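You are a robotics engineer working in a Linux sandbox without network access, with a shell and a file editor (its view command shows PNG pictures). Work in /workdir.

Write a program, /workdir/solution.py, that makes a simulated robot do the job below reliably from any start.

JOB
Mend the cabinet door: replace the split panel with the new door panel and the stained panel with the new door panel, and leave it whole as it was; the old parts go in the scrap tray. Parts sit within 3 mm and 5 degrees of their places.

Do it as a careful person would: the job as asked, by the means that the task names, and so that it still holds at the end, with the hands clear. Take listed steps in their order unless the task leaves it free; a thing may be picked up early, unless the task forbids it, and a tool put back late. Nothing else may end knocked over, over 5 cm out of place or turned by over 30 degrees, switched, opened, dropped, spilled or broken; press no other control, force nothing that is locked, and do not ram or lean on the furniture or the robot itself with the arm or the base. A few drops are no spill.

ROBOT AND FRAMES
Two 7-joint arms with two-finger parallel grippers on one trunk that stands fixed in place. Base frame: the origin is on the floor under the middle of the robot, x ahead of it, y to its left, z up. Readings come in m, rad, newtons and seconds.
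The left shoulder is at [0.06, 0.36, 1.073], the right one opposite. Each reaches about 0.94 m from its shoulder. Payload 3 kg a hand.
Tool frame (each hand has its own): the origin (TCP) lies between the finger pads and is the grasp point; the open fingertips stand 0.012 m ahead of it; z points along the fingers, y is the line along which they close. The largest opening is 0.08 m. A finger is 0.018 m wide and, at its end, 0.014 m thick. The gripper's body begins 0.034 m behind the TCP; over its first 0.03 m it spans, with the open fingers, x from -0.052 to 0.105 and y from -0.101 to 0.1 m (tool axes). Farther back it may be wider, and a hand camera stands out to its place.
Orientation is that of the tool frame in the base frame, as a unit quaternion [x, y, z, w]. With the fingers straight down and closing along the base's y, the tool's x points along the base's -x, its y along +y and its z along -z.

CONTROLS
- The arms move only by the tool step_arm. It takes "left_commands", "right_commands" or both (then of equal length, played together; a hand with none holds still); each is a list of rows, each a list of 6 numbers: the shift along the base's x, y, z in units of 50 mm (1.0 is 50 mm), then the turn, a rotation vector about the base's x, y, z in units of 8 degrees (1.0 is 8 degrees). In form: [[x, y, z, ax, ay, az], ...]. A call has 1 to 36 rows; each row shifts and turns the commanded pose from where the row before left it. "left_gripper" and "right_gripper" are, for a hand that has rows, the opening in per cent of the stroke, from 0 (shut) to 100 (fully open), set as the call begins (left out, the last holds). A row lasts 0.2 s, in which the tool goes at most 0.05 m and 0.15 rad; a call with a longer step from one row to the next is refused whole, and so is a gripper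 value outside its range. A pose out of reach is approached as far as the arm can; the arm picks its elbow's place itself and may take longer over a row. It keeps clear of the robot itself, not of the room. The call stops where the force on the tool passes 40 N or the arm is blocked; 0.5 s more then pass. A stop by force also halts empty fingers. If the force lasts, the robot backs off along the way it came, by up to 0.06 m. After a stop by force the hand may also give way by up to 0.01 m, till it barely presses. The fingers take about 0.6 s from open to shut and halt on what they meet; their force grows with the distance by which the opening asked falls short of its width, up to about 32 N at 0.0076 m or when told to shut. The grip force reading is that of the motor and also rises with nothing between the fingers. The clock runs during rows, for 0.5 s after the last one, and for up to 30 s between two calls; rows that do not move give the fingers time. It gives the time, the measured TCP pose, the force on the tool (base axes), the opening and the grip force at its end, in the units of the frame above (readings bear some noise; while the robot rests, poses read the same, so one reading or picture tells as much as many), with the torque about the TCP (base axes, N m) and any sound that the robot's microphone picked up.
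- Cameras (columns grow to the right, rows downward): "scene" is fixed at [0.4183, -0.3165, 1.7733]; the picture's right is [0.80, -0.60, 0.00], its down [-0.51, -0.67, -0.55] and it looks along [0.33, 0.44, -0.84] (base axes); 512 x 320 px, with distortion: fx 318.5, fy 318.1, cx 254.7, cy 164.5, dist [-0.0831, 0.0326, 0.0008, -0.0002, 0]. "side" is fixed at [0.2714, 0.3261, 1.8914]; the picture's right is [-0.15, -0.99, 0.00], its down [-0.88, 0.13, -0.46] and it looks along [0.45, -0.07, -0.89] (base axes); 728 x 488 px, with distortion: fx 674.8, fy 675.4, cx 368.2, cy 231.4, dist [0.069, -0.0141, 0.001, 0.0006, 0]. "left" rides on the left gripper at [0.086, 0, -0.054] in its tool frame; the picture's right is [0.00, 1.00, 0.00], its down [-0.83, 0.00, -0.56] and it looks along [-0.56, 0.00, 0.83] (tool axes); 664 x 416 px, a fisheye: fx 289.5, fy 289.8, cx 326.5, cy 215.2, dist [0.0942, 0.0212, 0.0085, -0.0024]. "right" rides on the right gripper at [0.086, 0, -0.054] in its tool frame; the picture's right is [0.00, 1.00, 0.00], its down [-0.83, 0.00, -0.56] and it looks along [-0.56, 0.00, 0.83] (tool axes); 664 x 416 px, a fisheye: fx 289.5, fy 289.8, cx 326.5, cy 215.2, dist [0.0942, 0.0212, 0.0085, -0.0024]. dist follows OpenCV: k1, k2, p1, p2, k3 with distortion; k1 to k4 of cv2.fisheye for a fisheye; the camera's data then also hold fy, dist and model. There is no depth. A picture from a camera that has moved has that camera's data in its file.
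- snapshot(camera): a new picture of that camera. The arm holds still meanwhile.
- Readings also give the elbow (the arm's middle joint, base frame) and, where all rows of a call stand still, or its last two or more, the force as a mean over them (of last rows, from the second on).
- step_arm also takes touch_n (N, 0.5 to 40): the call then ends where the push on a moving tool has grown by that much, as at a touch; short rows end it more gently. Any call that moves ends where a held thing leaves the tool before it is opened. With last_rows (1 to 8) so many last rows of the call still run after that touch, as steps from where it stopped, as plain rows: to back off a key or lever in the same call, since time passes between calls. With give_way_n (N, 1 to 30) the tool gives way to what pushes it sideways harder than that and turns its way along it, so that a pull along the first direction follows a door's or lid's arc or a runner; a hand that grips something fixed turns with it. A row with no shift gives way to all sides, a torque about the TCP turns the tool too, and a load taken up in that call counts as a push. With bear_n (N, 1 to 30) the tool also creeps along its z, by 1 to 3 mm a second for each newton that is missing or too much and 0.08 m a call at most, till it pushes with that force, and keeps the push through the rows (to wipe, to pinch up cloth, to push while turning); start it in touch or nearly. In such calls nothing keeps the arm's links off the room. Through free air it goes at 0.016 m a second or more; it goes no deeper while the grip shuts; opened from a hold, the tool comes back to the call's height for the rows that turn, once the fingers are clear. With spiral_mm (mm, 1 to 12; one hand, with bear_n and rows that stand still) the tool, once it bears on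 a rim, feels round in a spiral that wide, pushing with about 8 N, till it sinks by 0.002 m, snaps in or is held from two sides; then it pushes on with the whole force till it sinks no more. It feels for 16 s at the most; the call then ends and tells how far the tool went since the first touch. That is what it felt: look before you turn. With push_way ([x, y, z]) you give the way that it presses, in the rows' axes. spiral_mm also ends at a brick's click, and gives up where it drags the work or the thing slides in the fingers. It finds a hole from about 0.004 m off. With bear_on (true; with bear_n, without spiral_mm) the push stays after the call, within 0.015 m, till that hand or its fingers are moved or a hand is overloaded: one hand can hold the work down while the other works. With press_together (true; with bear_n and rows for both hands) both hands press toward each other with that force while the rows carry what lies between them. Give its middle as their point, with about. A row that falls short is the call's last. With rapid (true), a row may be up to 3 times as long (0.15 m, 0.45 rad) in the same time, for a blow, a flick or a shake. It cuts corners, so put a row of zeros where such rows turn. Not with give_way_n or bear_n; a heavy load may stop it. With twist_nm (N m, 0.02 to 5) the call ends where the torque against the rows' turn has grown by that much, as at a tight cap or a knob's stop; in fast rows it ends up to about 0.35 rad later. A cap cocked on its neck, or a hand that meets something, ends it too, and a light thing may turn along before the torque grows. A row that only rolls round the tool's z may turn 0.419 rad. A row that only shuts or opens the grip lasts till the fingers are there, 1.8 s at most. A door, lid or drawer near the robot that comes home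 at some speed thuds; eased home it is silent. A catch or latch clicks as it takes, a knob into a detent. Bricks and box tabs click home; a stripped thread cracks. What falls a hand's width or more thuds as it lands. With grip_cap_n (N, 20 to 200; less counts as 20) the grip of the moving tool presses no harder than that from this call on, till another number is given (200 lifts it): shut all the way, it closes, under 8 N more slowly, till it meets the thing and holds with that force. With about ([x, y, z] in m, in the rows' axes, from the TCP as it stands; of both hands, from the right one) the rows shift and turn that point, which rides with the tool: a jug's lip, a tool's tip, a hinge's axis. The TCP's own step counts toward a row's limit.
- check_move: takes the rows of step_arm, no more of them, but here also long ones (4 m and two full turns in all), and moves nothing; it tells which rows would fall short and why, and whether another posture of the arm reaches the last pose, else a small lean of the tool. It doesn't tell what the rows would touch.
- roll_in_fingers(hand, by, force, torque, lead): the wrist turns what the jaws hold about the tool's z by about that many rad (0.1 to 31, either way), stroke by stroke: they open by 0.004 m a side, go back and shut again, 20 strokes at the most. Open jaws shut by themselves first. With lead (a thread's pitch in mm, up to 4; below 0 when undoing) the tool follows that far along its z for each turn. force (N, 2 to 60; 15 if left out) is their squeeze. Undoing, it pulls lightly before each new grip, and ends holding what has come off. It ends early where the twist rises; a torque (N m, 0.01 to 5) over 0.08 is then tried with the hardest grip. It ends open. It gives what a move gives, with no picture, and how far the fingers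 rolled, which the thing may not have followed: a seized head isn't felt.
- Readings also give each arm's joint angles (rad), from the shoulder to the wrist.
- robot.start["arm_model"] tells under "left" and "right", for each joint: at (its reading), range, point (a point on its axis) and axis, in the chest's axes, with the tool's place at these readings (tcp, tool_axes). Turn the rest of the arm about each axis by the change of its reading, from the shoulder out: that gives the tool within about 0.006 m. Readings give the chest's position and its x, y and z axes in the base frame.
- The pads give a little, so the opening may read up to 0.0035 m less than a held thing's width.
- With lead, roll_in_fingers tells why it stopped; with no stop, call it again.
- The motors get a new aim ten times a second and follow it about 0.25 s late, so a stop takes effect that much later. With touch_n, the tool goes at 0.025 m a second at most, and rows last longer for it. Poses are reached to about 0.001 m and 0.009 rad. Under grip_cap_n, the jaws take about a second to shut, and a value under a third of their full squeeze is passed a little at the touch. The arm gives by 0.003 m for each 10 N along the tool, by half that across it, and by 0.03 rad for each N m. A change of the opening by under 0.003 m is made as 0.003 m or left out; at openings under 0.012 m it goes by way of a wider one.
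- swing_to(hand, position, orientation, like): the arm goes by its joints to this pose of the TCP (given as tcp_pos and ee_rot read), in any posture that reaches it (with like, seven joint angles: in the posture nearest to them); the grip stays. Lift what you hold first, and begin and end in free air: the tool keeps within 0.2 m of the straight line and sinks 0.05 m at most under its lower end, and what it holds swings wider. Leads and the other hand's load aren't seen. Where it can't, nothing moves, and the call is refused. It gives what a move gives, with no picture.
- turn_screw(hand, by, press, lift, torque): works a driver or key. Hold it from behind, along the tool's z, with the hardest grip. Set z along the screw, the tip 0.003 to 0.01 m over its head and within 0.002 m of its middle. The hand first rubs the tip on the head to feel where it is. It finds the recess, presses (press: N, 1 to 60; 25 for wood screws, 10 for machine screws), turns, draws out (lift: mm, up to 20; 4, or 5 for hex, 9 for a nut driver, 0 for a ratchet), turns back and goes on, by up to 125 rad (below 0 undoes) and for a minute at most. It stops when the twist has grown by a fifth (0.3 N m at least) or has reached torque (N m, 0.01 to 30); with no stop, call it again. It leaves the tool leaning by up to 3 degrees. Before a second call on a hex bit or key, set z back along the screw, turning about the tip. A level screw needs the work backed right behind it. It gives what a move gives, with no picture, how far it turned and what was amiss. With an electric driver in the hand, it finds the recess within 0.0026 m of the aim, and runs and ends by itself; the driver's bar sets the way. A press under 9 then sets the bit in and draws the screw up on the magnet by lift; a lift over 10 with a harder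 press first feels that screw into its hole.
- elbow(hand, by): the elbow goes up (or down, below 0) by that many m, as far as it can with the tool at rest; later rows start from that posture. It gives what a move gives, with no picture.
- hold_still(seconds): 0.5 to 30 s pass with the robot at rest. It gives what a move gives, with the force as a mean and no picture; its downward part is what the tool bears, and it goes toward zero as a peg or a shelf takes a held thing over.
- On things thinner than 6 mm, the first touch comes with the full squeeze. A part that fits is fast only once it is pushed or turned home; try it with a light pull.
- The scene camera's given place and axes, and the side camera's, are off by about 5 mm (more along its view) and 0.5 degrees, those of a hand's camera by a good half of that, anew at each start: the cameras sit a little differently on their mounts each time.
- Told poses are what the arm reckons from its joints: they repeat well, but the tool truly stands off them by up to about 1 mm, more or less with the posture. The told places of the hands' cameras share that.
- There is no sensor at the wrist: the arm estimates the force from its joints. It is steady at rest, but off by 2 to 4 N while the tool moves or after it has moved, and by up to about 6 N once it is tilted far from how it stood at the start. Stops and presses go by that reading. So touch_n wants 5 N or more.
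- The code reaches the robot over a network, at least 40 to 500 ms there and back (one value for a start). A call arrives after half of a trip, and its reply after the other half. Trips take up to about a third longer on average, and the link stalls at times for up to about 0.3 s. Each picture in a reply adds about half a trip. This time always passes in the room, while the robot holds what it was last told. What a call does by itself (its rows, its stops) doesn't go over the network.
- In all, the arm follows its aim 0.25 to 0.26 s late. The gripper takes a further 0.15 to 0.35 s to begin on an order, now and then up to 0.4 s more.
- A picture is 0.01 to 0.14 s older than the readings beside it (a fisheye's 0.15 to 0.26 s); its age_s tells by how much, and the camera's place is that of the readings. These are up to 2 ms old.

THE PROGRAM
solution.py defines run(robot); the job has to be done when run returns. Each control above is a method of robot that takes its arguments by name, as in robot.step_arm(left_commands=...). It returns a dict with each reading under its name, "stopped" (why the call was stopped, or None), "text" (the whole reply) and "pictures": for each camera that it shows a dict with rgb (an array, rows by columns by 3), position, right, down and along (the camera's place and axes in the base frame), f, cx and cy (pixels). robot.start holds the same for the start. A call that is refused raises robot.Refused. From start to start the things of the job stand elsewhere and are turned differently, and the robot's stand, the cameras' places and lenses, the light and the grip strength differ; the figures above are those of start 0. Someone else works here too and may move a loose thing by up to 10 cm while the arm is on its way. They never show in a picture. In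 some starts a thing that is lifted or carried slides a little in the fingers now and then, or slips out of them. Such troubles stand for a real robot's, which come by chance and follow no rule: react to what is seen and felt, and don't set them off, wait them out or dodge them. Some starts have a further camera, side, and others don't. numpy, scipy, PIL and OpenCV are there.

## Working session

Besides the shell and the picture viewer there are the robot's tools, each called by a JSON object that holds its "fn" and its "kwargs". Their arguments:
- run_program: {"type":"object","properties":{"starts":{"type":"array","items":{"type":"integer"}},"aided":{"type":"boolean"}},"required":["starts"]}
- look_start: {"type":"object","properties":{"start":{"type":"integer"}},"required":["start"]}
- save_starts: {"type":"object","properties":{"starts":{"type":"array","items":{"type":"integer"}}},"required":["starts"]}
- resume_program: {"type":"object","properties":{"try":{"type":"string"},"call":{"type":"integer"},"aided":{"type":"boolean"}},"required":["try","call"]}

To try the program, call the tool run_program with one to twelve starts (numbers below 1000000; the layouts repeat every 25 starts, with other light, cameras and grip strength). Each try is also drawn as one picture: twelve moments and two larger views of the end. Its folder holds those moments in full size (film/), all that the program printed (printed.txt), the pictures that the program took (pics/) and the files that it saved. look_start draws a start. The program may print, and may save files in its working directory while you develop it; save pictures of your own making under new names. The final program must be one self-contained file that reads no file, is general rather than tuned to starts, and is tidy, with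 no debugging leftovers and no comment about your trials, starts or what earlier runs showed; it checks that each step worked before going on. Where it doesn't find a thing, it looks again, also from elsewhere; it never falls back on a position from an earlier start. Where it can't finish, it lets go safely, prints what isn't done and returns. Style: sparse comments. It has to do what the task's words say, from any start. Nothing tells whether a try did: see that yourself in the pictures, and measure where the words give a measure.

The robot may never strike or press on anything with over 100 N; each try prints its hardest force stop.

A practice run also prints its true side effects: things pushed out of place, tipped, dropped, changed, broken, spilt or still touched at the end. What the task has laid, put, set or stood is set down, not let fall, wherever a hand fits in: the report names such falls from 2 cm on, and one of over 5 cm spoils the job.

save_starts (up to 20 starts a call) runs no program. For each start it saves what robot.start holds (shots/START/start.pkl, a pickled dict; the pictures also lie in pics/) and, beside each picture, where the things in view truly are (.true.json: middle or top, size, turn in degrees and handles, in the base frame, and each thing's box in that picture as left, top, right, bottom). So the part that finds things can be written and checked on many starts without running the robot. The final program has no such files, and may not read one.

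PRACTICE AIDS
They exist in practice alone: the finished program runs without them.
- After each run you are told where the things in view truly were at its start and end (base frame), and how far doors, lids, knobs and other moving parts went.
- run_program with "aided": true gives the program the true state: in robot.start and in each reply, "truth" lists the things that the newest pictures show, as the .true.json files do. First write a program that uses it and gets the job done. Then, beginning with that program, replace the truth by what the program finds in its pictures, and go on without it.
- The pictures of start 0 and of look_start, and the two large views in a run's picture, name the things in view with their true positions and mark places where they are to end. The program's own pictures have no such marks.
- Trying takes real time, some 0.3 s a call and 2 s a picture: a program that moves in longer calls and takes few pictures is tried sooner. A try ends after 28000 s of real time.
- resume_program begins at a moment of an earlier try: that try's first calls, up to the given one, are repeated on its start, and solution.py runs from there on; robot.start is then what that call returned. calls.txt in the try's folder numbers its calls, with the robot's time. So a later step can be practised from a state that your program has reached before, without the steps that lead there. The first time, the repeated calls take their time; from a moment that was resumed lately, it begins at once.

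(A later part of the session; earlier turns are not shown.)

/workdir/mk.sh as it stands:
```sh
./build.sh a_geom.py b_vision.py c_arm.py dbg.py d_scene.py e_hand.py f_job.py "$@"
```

```bash
cd /workdir && ./mk.sh && wc -l solution.py src/*.py
```

```text
  1376 solution.py
   233 src/a_geom.py
   288 src/b_vision.py
   101 src/c_arm.py
   266 src/d_scene.py
    30 src/dbg.py
   166 src/e_hand.py
   292 src/f_job.py
    15 src/t_survey.py
    17 src/z_dev.py
  2784 total
```

```bash
cd /workdir && cat src/f_job.py
```

```text
# ---------------------------------------------------------------- the job

LEAN = 30
SWAY = (0.0012, 0, 0), (0, 0.0012, 0)
MARKED = 0.03


class Job(Handler):
    def persist(self, step, *arguments):
        """Carry a step out, from wherever an earlier attempt left things."""
        for attempt in range(8):
            try:
                return step(*arguments, attempt)
            except Miss as miss:
                note('MISS', step.__name__, miss)
                last = miss
        raise Trouble(last)

    def aside(self, attempt):
        """A different small offset for each attempt at a narrow fit."""
        return 0.0012 * np.array([(0, 0), (0.5, -1), (-0.5, 1), (0, 0), (-1, -0.5), (1, 0.5), (0, -2), (0, 2)][attempt])

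    def find_damage(self, attempt):
        """The seats of the split and the stained panel."""
        view = self.look_at_front((0, 0.04, -0.04)[attempt % 3])
        marks = [marking(view, panel) for panel in self.panels]
        note('marks', np.round(marks, 3), 'door', mm(self.door), 'mounts', mm(self.arm.mount.pose), mm(self.eye.mount.pose))
        sound, split, stained = np.argsort(marks)
        if not marks[sound] < MARKED < marks[split]:
            raise Miss("the damaged panels cannot be told from the sound one")
        return split, stained

    # Opening the door

    def in_hole(self, peg):
        if peg is not self.held:
            self.find(peg)
            x, y, z = carry(inv(self.frame.pose @ PEG_SEATS[self.pegs.index(peg)]), peg.pose[:3, 3])
            peg.rest_on(self.frame if x > -0.02 and np.hypot(y, z) < 0.006 else None)
        return peg.base is self.frame

    def draw_peg(self, peg, attempt):
        if self.in_hole(peg):
            self.grasp(peg)
            if not self.shove(self.door @ PEG_SEATS[self.pegs.index(peg)] @ shift(-0.032), pace=0.003):
                self.let_go(self.frame)
                raise Miss("a peg does not come out")
        self.pick(peg)
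        self.set_down()

    def lift_rail(self, attempt):
        self.find(self.rail)
        if self.held or self.rail.pose[2, 3] > self.bench[2, 3] + 0.07:
            self.pick(self.rail)
            self.set_down()

    def line_up(self, seat, attempt):
        """Bring the held part over its seat and measure it there. Gives its pose when seated, if the hand fits there."""
        part = self.held

        def fitting():
            return [T for T in turns((0, 180)) if self.suits(self.door @ seat @ T @ inv(part.local), self.arm.gap + SPARE)]

        facing = (fitting() + [np.eye(4)])[0]
        self.bring(raised(self.door @ seat @ facing, self.clear_height(part, self.door @ seat, 0.028)))
        self.inspect(attempt)
        if not any(np.allclose(T, facing) for T in fitting()):
            self.set_down()
            raise Miss("the part had shifted in the fingers")
        return self.frame.pose @ seat @ facing

    def scrap_places(self):
        """Where a panel's foot can go in the tray, the best place first."""
        tray = self.tray.pose @ turn("z", 180 * (self.tray.pose[0, 0] < 0))
        taken = np.array([carry(inv(tray), p.pose[:3, 3])[1] for p in self.panels if p.base is self.tray])
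        rows = sorted((0.047, 0, -0.047, 0.024, -0.024), key=lambda y: np.maximum(0, 0.09 - abs(y - taken)).sum())
        for yaw, y, x in product((0, -10, -20), rows, (0.066, 0.058)):
            foot = shift(x, y, TRAY_FLOOR + 0.012 * any(abs(y - taken) < 0.085)) @ turn("z", yaw)
            if (abs(carry(foot, lattice((0, -2 * PANEL_HALF[2]), (-PANEL_HALF[1], PANEL_HALF[1]), 0))) < (0.074, 0.095, 1)).all():
                yield tray @ foot

    def lay_down_path(self, foot, low):
        """Tool poses: with the panel leaning on its foot, then as the open lower finger lets it sink."""
        local = self.held.local @ turn("z", 180 * (self.held.local[0, 1] < 0))
        path = [foot @ shift(z=0.002) @ turn("y", -LEAN) @ shift(z=PANEL_HALF[2]) @ inv(local)]
        start = inv(foot) @ path[0]
        ledge = carry(start, [0, 0.04 * np.sign(-start[0, 1]), PAD_Z[0]])
        radius, first = np.hypot(ledge[0], ledge[2]), np.arctan2(-ledge[0], ledge[2])
        for angle in np.linspace(first, np.arccos(low / radius), 4)[1:]:
            path.append(foot @ shift(-radius * np.sin(angle) - ledge[0], 0, radius * np.cos(angle) - ledge[2]) @ start)
        pivot = foot @ shift(-radius * np.sin(angle), 0, radius * np.cos(angle))
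        overhang = max(2 * PANEL_HALF[2] - radius, 0)
        return path + [pivot @ shift(-0.013 - overhang, 0, 0.002) @ turn("y", 7) @ inv(pivot) @ path[-1]]

    def scrap_plan(self):
        for stretch, low, foot in product((0.7, 0.71), (0.029, 0.033, 0.04, 0.05), list(self.scrap_places())):
            path = self.lay_down_path(foot, low)
            if (all(self.arm.reaches(T, stretch) for T in path + [raised(path[0], 0.08)])
                    and all(self.room_at(T, 0.08, ignore=self.panels) > 0.002 for T in path)):
                note('locate scrap', low, mm(inv(self.tray.pose) @ foot), stretch)
                return foot, path
        raise Trouble("the scrap tray is out of reach")

    def in_tray(self, panel):
        self.find(panel)
        inside = panel is not self.held and (abs(carry(inv(self.tray.pose), panel.pose[:3, 3])) < (0.06, 0.08, 0.04)).all()
        if inside:
            panel.rest_on(self.tray)
        return inside

    def scrap(self, index, attempt):
        arm, panel, seat = self.arm, self.panels[index], PANEL_SEATS[index]
        if self.in_tray(panel):
            return
        self.pick(panel)
        self.bring(raised(self.door @ seat, self.clear_height(panel, self.door @ seat)))
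        self.inspect(attempt)
        self.approach(self.tray, lambda: [raised(self.scrap_plan()[1][0], 0.08)])
        foot, path = self.scrap_plan()
        if arm.move(raised(path[0], 0.012), pace=0.01, touch_n=8):
            arm.move(path[0], pace=0.002, touch_n=6)
        self.check_grip()
        note('feed tray', round(1000 * (arm.pose[2, 3] - path[0][2, 3]), 1))
        if arm.pose[2, 3] > path[0][2, 3] + 0.03:
            arm.travel(raised(path[0], 0.08), pace=0.01)
            raise Miss("the panel does not come down in the tray")
        panel.rest_on(None)
        self.held = None
        for opening in 0.03, 0.055, 0.08:
            arm.move(opening=opening, wait=1)
        arm.move(*path[1:], pace=0.004, touch_n=10, wait=2)
        arm.travel(raised(arm.aim, 0.09), pace=0.02)
        view = self.look()
        score = best_fit(panel, [foot @ shift(x, 0, PANEL_HALF[0]) @ turn("y", -90) for x in (-0.04, -0.03, -0.055)],
                         lambda: self.match(panel, [view], (8, 8, 3, 5, 5, 6)), 0.75)
        note('match tray', round(score, 2), mm(inv(foot) @ panel.pose)[:3])
        if score < 0.45:
            self.lose(panel)
        if not self.in_tray(panel):
            raise Miss("an old panel is not in the tray")

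    # Closing it

    def settle(self, seat, goal, height, slack):
        """Let go of the held part if it is down in its seat; otherwise take it out again."""
        part = self.held
        short = part.pose[2, 3] - goal[2, 3]
        note('feed short', round(short * 1000, 1))
        if short > slack:
            self.shove(raised(part.pose, height - short), pace=0.005)
            raise Miss("the part caught on its way in")
        self.let_go(self.frame)
        part.local = seat

    def seated(self, part, seat, view):
        """Whether a view of the door's front shows a part down in its seat."""
        score = best_fit(part, [self.frame.pose @ raised(seat, height) for height in (0, 0.007, 0.016)],
                         lambda: share(fit([(view, part)], {part: (0, 0.5, 4, 2, 0, 0)}, self.things)))
        distance, angle = apart(seat, part.local)
        note('seated', round(score, 2), mm(inv(seat) @ part.local))
        if score < 0.35:
            self.lose(part)
        return score >= 0.35 and distance < 0.0035 and angle < 3

    def fit_panel(self, panel, index, attempt):
        seat = PANEL_SEATS[index]
        self.pick(panel, seat)
        goal, side = self.line_up(seat, attempt), np.sign(seat[1, 3])
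        # The panel's foot passes the stile's top, the muntins' tops and the end of the stile's slot.
        entries = [(0.149, 0.141, 0), (0.113, 0.106, 0.0003), (0.106, 0.098, -0.0008)] if side else [(0.113, 0.104, 0)]
        aim, path = shift(*self.aside(attempt)) @ goal, []
        for top, bottom, y in entries:
            path += [shift(0, side * y, top) @ aim] + wiggle(shift(0, side * y, top) @ aim, shift(0, side * y, bottom) @ aim, *SWAY)
        self.arm.travel(raised(path[0], 0.005) @ inv(panel.local), pace=0.01)
        self.shove(*path, raised(aim, -0.0015), pace=0.003, touch_n=9)
        self.settle(seat, goal, entries[0][0] + 0.005, 0.0045)
        if not self.seated(panel, seat, self.look_at_front(seat[1, 3])):
            raise Miss("a new panel is not down in its seat")
        panel.local = seat

    def fit_rail(self, attempt):
        rail = self.rail
        self.pick(rail, RAIL_SEAT)
        goal = self.line_up(RAIL_SEAT, attempt)
        aim = shift(self.aside(attempt)[0]) @ self.frame.pose @ RAIL_SEAT
        facing = inv(self.frame.pose @ RAIL_SEAT) @ goal

        def pose(y, height, tilt):
            return aim @ shift(0, y, height) @ turn("x", tilt) @ facing

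        # One end goes in first and is drawn against its stile, which lines the other end up.
        self.arm.travel(pose(0.003, 0.059, 3) @ inv(rail.local), pace=0.01)
        if self.shove(*wiggle(pose(0.003, 0.055, 3), pose(0.003, 0.046, 3), *SWAY), pose(0.003, 0.042, 3), pace=0.002, touch_n=9):
            self.shove(pose(-0.0018, 0.042, 3), pace=0.0006, touch_n=6)
            y = carry(inv(aim), rail.pose[:3, 3])[1] - 0.0005
            note('rail y', round(y * 1000, 1))
            self.shove(*wiggle(pose(y, 0.042, 3), pose(y, 0.035, 0), SWAY[0], (0, 0, 0)), pose(y + 0.0005, -0.0015, 0), pace=0.002, touch_n=12)
        self.gauge([self.look()])
        self.settle(RAIL_SEAT, goal, 0.06, 0.002)
        if not self.seated(rail, RAIL_SEAT, self.look_at_front()):
            raise Miss("the rail is not down in its seat")
        rail.local = RAIL_SEAT

    def start_peg(self, peg):
        """Take a peg from the bench and push it into its hole as far as the grip will."""
        arm, seat = self.arm, PEG_SEATS[self.pegs.index(peg)]
        self.pick(peg)
        if apart(peg.local, inv(PEG_GRIP))[1] > 20:
            self.set_down()
            raise Miss("a peg had to be taken anew")
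        self.bring(self.door @ seat @ shift(-0.036))
        self.gauge([self.look()])
        hole = self.frame.pose @ seat

        def depth():
            return carry(inv(hole), peg.pose[:3, 3])[0]

        def along(distance):
            return shift(*distance * hole[:3, 0]) @ peg.pose

        arm.travel(hole @ shift(-0.025) @ inv(peg.local), pace=0.006)
        self.shove(*wiggle(hole @ shift(-0.022), hole @ shift(-0.011), SWAY[1], (0, 0, 0.0012)), hole @ shift(-0.008), pace=0.002, touch_n=9)
        for _ in range(2):
            if depth() < -0.0105:
                arm.move(wait=2, bear_n=9, spiral_mm=3, push_way=hole[:3, 0].tolist())
        self.check_grip()
        note('peg depth', round(depth() * 1000, 1))
        if depth() < -0.0115:
            self.shove(along(-0.032 - depth()), pace=0.004)
            raise Miss("a peg does not enter its hole")
        self.shove(along(0.003 - depth()), pace=0.0015, touch_n=12)
        note('snap', arm.heard("snap"))
        self.shove(along(-0.0015), pace=0.003)
        self.let_go(self.frame)

    def fit_peg(self, peg, attempt):
        arm, seat = self.arm, PEG_SEATS[self.pegs.index(peg)]
        if not self.in_hole(peg):
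            self.start_peg(peg)
        above = raised(self.door @ seat @ PEG_GRIP, 0.055)
        self.go(above, 0.036)
        # The side of the shut fingers presses it home.
        home, back = self.frame.pose @ seat @ shift(-0.029, 0, 0.003), self.standing_out(peg, self.look()) + 0.008
        self.go(home @ shift(-back, 0, 0.03) @ DOWN, 0)
        if arm.move(home @ shift(-back) @ DOWN, pace=0.004, touch_n=8):
            arm.move(home @ shift(0.009) @ DOWN, pace=0.0015, touch_n=28)
            note('snap', arm.heard("snap"))
        arm.travel(home @ shift(-back, 0, 0.01) @ DOWN, pace=0.005)
        self.go(above, 0.036)
        if self.standing_out(peg, self.look()) > 0.0015:
            raise Miss("a peg does not go home")

    def check_door(self, attempt):
        view = self.look_at_front((0, 0.04, -0.04)[attempt % 3], 0.14)
        marks = [marking(view, Thing(PANEL, self.frame.pose @ seat)) for seat in PANEL_SEATS]
        note('marks', np.round(marks, 3))
        if max(marks) > MARKED:
            raise Miss("a panel in the door does not look sound")

    def steps(self):
        """The job's steps, as (what it is, method, arguments)."""
        split, stained = self.persist(self.find_damage)
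        first, second = sorted(self.spares, key=lambda p: p.pose[0, 3])
        return [("draw the first peg", self.draw_peg, self.pegs[0]),
                ("draw the second peg", self.draw_peg, self.pegs[1]),
                ("lift the rail off", self.lift_rail),
                ("scrap the split panel", self.scrap, split),
                ("fit the first new panel", self.fit_panel, first, split),
                ("scrap the stained panel", self.scrap, stained),
                ("fit the second new panel", self.fit_panel, second, stained),
                ("put the rail back", self.fit_rail),
                ("put the first peg back", self.fit_peg, self.pegs[0]),
                ("put the second peg back", self.fit_peg, self.pegs[1]),
                ("check the door", self.check_door)]

    def mend(self):
        steps = [("find the parts and mend the door",)]
        try:
            self.persist(self.survey)
            steps = self.steps()
            while steps:
                self.persist(*steps[0][1:])
                steps.pop(0)
        except Trouble as trouble:
            self.stand_down()
            print(f"Stopped because {trouble}. Not done: {', '.join(step[0] for step in steps)}.")


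def run(robot):
    Job(robot).mend()
```

```bash
cd /workdir && cat src/a_geom.py src/c_arm.py
```

```text
"""Mend the panelled cabinet door.

The left arm draws the pegs, lifts the top rail off, swaps the damaged panels and closes
the door again. The right hand serves as a second camera. Every part is located by fitting
its outline to the hand cameras' pictures.
"""
from contextlib import suppress
from itertools import product

import cv2
import numpy as np
from scipy.ndimage import minimum_filter
from scipy.spatial import ConvexHull
from scipy.spatial.transform import Rotation


class Trouble(Exception):
    """A step that cannot be carried out."""


class Miss(Trouble):
    """A step that went wrong and may be tried again."""


# ---------------------------------------------------------------- geometry

def shift(x=0.0, y=0.0, z=0.0):
    T = np.eye(4)
    T[:3, 3] = x, y, z
    return T


def turn(axis, degrees):
    T = np.eye(4)
    T[:3, :3] = Rotation.from_euler(axis, degrees, degrees=True).as_matrix()
    return T


def nudge(six):
    T = shift(*six[:3])
    T[:3, :3] = Rotation.from_rotvec(six[3:]).as_matrix()
    return T


def six_of(T):
    return np.r_[T[:3, 3], Rotation.from_matrix(T[:3, :3]).as_rotvec()]


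def carry(T, points):
    return np.asarray(points, float) @ T[:3, :3].T + T[:3, 3]


def unit(v):
    return v / (np.linalg.norm(v, axis=-1, keepdims=True) + 1e-12)


def heading(T):
    return np.degrees(np.arctan2(T[1, 0], T[0, 0]))


def level(T):
    return shift(*T[:3, 3]) @ turn("z", heading(T))


def raised(T, by):
    return shift(z=by) @ T


def blend(A, B, share):
    T = A @ nudge(np.r_[0, 0, 0, share * six_of(inv(A) @ B)[3:]])
    T[:3, 3] += share * (B[:3, 3] - A[:3, 3])
    return T


def apart(A, B):
    """Distance in m and angle in degrees between two poses."""
    d = six_of(inv(A) @ B)
    return np.linalg.norm(d[:3]), np.degrees(np.linalg.norm(d[3:]))


def wiggle(start, goal, first, second):
    """Poses from start to goal, three times round an ellipse with the two given half axes."""
    turns = np.linspace(0, 6 * np.pi, 23)[1:-1]
    return [shift(*np.cos(a) * np.array(first) + np.sin(a) * np.array(second)) @ blend(start, goal, a / (6 * np.pi))
            for a in turns] + [goal]


def lattice(*axes):
    return np.array(list(product(*[np.atleast_1d(a) for a in axes])), float)


inv = np.linalg.inv


class Solid:
    """A convex body of one colour."""

    def __init__(self, corners, colour, spacing=0.004):
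        self.corners, self.colour = np.asarray(corners, float), colour
        hull = ConvexHull(self.corners)
        self.planes = np.unique(hull.equations.round(7), axis=0)
        self.middle = self.corners.mean(0)
        self.radius = np.linalg.norm(self.corners - self.middle, axis=1).max()
        rows = []
        for i, others in enumerate(hull.neighbors):
            for j in others[others > i]:
                m, n = hull.equations[[i, j], :3]
                if m @ n < 0.9999:
                    a, b = self.corners[np.intersect1d(hull.simplices[i], hull.simplices[j])]
                    count = int(np.ceil(np.linalg.norm(b - a) / spacing))
                    rows += [[a + (b - a) * (k + 0.5) / count, unit(b - a), m, n] for k in range(count)]
        self.edges = np.array(rows)

    def outside(self, points):
        return (points @ self.planes[:, :3].T + self.planes[:, 3]).max(-1)

    def hit(self, origin, rays):
        slope = rays @ self.planes[:, :3].T
        t = -(self.planes[:, :3] @ origin + self.planes[:, 3]) / np.where(slope == 0, 1e-12, slope)
        enter = np.where(slope < 0, t, 0).max(1)
        return np.where((0 < enter) & (enter < np.where(slope >= 0, t, np.inf).min(1)), enter, np.inf)


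def box(x, y, z, colour, spacing=0.004):
    spans = [(-s, s) if np.isscalar(s) else s for s in (x, y, z)]
    return Solid(lattice(*spans), colour, spacing)


def lathe(profile, colour):
    angles = np.arange(12) * np.pi / 6 + np.pi / 12
    return Solid([(x, r * np.cos(a), r * np.sin(a)) for x, r in profile for a in angles], colour, 0.002)


class Thing:
    """Solids at a pose, which follows the base that they rest on."""

    def __init__(self, solids, local, base=None):
        self.solids, self.local, self.base = solids, local, base

    @property
    def pose(self):
        return self.local if self.base is None else self.base.pose @ self.local

    @pose.setter
    def pose(self, pose):
        self.local = pose if self.base is None else inv(self.base.pose) @ pose

    def rest_on(self, base):
        self.base, self.pose = base, self.pose

    def points(self):
        return carry(self.pose, np.concatenate([s.corners for s in self.solids]))


def room(movers, things):
    """The narrowest gap between two groups of things, up to 5 cm."""
    least = 0.05
    for a, b in product(movers, things):
        into_b = inv(b.pose) @ a.pose
        for s, t in product(a.solids, b.solids):
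            if t.outside(carry(into_b, s.middle)) - s.radius < least and s.outside(carry(inv(into_b), t.middle)) - t.radius < least:
                least = min(least, t.outside(carry(into_b, s.edges[:, 0])).min(),
                            s.outside(carry(inv(into_b), t.edges[:, 0])).min())
    return least


# The parts' own axes: x through the door (away from the robot), y along it, z up.
SIDES = (1, -1)
PITCH = 0.1013
TABLE_Z = -0.102
RAIL_SEAT = shift(z=0.069)
PANEL_SEATS = [shift(0, k * PITCH, -0.0005) for k in (1, 0, -1)]
PEG_SEATS = [shift(-0.0105, s * 0.159, 0.069) for s in SIDES]
PANEL_HALF = np.array([0.006, 0.043, 0.0545])
PEG_REST = 0.0074

CHEEKS = [(0.0035, 0.0105), (-0.0105, -0.0035)]
FRAME = ([box(c, (s * 0.138, s * 0.18), (-0.09, 0.0893), "red") for c in CHEEKS for s in SIDES]
         + [box(c, (s * 0.0367, s * 0.0647), (-0.048, 0.0473), "red") for c in CHEEKS for s in SIDES]
         + [box(c, 0.138, (-0.09, -0.048), "red") for c in CHEEKS]
         + [box(0.0035, (s * 0.145, s * 0.18), (-0.09, 0.048), "red") for s in SIDES]
         + [box(0.0033, (s * 0.0437, s * 0.0577), (-0.054, 0.0533), "red") for s in SIDES]
         + [box(0.0035, 0.145, (-0.09, -0.055), "red")])
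JIG = ([box(0.052, 0.2, (TABLE_Z, -0.09), "jig", 0.01)]
       + [box(0.048, (s * 0.095, s * 0.2), (-0.09, -0.06), "jig", 0.01) for s in SIDES])
RAIL = ([box(0.0105, 0.138, 0.0205, "red")]
        + [box(0.0033, (s * 0.145, s * 0.18), 0.0205, "red", 0.003) for s in SIDES]
        + [box(0.0033, 0.145, (-0.014, 0.0205), "red")])
PANEL = [box(0.003, 0.043, 0.0545, "pale", 0.003),
         Solid(np.r_[lattice((-0.003, 0.003), (-0.031, 0.031), (-0.0425, 0.0425)),
                     lattice((-0.006, 0.006), (-0.025, 0.025), (-0.0365, 0.0365))], "pale")]
PEG = [lathe([(-0.0195, 0.0044), (-0.0155, 0.0077), (-0.0007, 0.0077), (0, 0.007)], "brown"),
       lathe([(0, 0.004), (0.0185, 0.004), (0.0205, 0.003)], "brown")]
STAND = [box(x, 0.055, (0, 0.048), "tan") for x in ((-0.055, -0.037), 0.023, (0.037, 0.055))]
STAND_SEATS = [shift(x, 0, 0.0625) for x in (-0.03, 0.03)]
TRAY = ([box((s * 0.082, s * 0.09), 0.108, (0, 0.035), "tray") for s in SIDES]
        + [box(0.09, (s * 0.1, s * 0.108), (0, 0.035), "tray") for s in SIDES]
        + [box(0.09, 0.108, (0, 0.006), "tray")])
TRAY_FLOOR = 0.006
BENCH_EDGE = -0.16
BENCH = [box((BENCH_EDGE, 0.4), 0.8, (-0.05, 0), "bench", 0.02)]

PAD_X, PAD_Z = (-0.0095, 0.0085), (-0.0045, 0.0104)
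FINGERS = [[box(PAD_X, (0, s * 0.0092), PAD_Z, "black", 0.002),
            box(PAD_X, (s * 0.0092, s * 0.0145), PAD_Z, "metal"),
            Solid(np.r_[lattice(PAD_X, (s * 0.0092, s * 0.0145), PAD_Z[0]),
                        lattice((-0.0125, 0.0125), (s * 0.018, s * 0.03), -0.034)], "metal")] for s in SIDES]
PALM = [box(0.026, 0.102, (-0.105, -0.034), "metal", 0.008),
        box((-0.052, -0.026), 0.02, (-0.085, -0.044), "metal", 0.008),
        box((0.074, 0.107), 0.014, (-0.085, -0.045), "metal", 0.008),
        box((0.026, 0.074), 0.008, (-0.1, -0.066), "metal", 0.008),
        box(0.048, 0.048, (-0.26, -0.1), "metal", 0.01)]
DOWN = turn("y", 180)
CAMERA = shift(0.0862, 0, -0.0541) @ turn("y", -34.25) @ turn("z", 90)


def hand_things(tool, gap):
    return [Thing(f, tool @ shift(y=s * gap / 2)) for f, s in zip(FINGERS, SIDES)] + [Thing(PALM, tool)]


def cast(origin, rays, things):
    """Range and colour of the first solid that each ray meets."""
    ranges, colours = np.full(len(rays), np.inf), np.full(len(rays), "", "U8")
    for thing in things:
        back = inv(thing.pose)
        start, local = carry(back, origin), rays @ back[:3, :3].T
        for solid in thing.solids:
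            towards = solid.middle - start
            near = np.flatnonzero(towards @ towards - (local @ towards) ** 2 < solid.radius ** 2)
            t = solid.hit(start, local[near])
            first = t < ranges[near]
            ranges[near[first]], colours[near[first]] = t[first], solid.colour
    return ranges, colours


# ---------------------------------------------------------------- arms

class Arm:
    def __init__(self, cell, name):
        self.cell, self.name = cell, name
        self.update()
        self.aim = self.pose
        self.mount = Thing([], np.eye(4))
        self.shoulder = np.array([0.06, 0.36 if name == "left" else -0.36, 1.073])

    def update(self):
        position, quaternion, gap, force = (np.array(self.cell.reply[f"{self.name}_{key}"], float)
                                            for key in ("tcp_pos", "ee_rot", "finger_gap", "contact_force"))
        self.pose, self.gap, self.force = shift(*position), float(gap), force
        self.pose[:3, :3] = Rotation.from_quat(quaternion).as_matrix()

    def posture(self, tool):
        """How far the wrist is from the shoulder, and the last joint's angle, at a tool pose."""
        x, y, z = carry(inv(tool), self.shoulder)
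        return np.hypot(np.hypot(x, y) - 0.088, z + 0.207), (np.degrees(np.arctan2(y, x)) + 225) % 360 - 225

    def reaches(self, tool, stretch=0.7):
        distance, angle = self.posture(tool)
        return distance < stretch and -195 < angle < 108

    def route(self, start, goals):
        """The poses from start on, with long turns split so that the wrist keeps off its stop."""
        poses = [start]
        for goal in goals:
            swing = self.posture(goal)[1] - self.posture(poses[-1])[1]
            if abs(swing) > 120:
                poses.append(blend(poses[-1] @ turn("z", -swing / 2), goal @ turn("z", swing / 2), 0.5))
            poses.append(goal)
        return poses

    def rows(self, start, goal, pace):
        way = goal[:3, 3] - start[:3, 3]
        spin = Rotation.from_matrix(goal[:3, :3] @ start[:3, :3].T).as_rotvec()
        need = max(np.linalg.norm(way) / pace, np.linalg.norm(spin) / 0.13, 1e-6)
        shares = np.ones(int(np.ceil(need - 1e-9)))
        if pace > 0.01 and need > 1.5:
            shares = np.r_[0.4, np.ones(int(np.ceil(need - 0.6))), 0.4]
        return np.outer(shares / shares.sum(), np.r_[way / 0.05, np.degrees(spin) / 8])

    def move(self, *goals, pace=0.04, opening=None, wait=0, **options):
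        """Go through the goals at pace m a row. True if nothing stopped the arm."""
        poses = self.route(self.aim, goals)
        rows = np.concatenate([self.rows(a, b, pace) for a, b in zip(poses, poses[1:])] + [np.zeros((wait, 6))])
        if opening is not None:
            options[f"{self.name}_gripper"] = float(np.clip(opening / 0.08 * 100, 0, 100))
        for part in np.array_split(rows, (len(rows) + 35) // 36):
            reply = self.cell.call("step_arm", **{f"{self.name}_commands": part.tolist()}, **options)
            self.update()
            if reply["stopped"]:
                self.aim = self.pose
                return False
        self.aim = poses[-1]
        return True

    def travel(self, *goals, **options):
        """A move through free air. True if it arrived."""
        for _ in range(3):
            if not self.move(*goals, wait=1, **options):
                return False
            distance, angle = apart(self.pose, self.aim)
            if np.linalg.norm(self.force) > 12:
                return False
            if distance < 0.0015 and angle < 0.6:
                self.aim = blend(self.aim, self.pose, 0.5)
                return True
            self.aim, goals = self.pose, goals[-1:]
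        return distance < 0.004 and angle < 2

    def heard(self, sound):
        return any(sound in line for line in self.cell.reply["text"].splitlines() if line.startswith("heard"))

    def grip(self, opening):
        self.move(opening=opening, wait=4)
        return self.gap

    def look(self):
        picture = self.cell.call("snapshot", camera=self.name)["pictures"][self.name]
        other = self.cell.right if self is self.cell.left else self.cell.left
        view = View(picture, self.mount, self.gap, hand_things(other.pose, other.gap))
        self.pose = view.tool
        return view


class Cell:
    def __init__(self, robot):
        self.robot, self.reply = robot, robot.start
        self.left, self.right = Arm(self, "left"), Arm(self, "right")

    def call(self, control, **arguments):
        try:
            self.reply = {**self.reply, **getattr(self.robot, control)(**arguments)}
        except self.robot.Refused as refusal:
            raise Trouble(f"the robot refused a call ({refusal})")
        return self.reply
```

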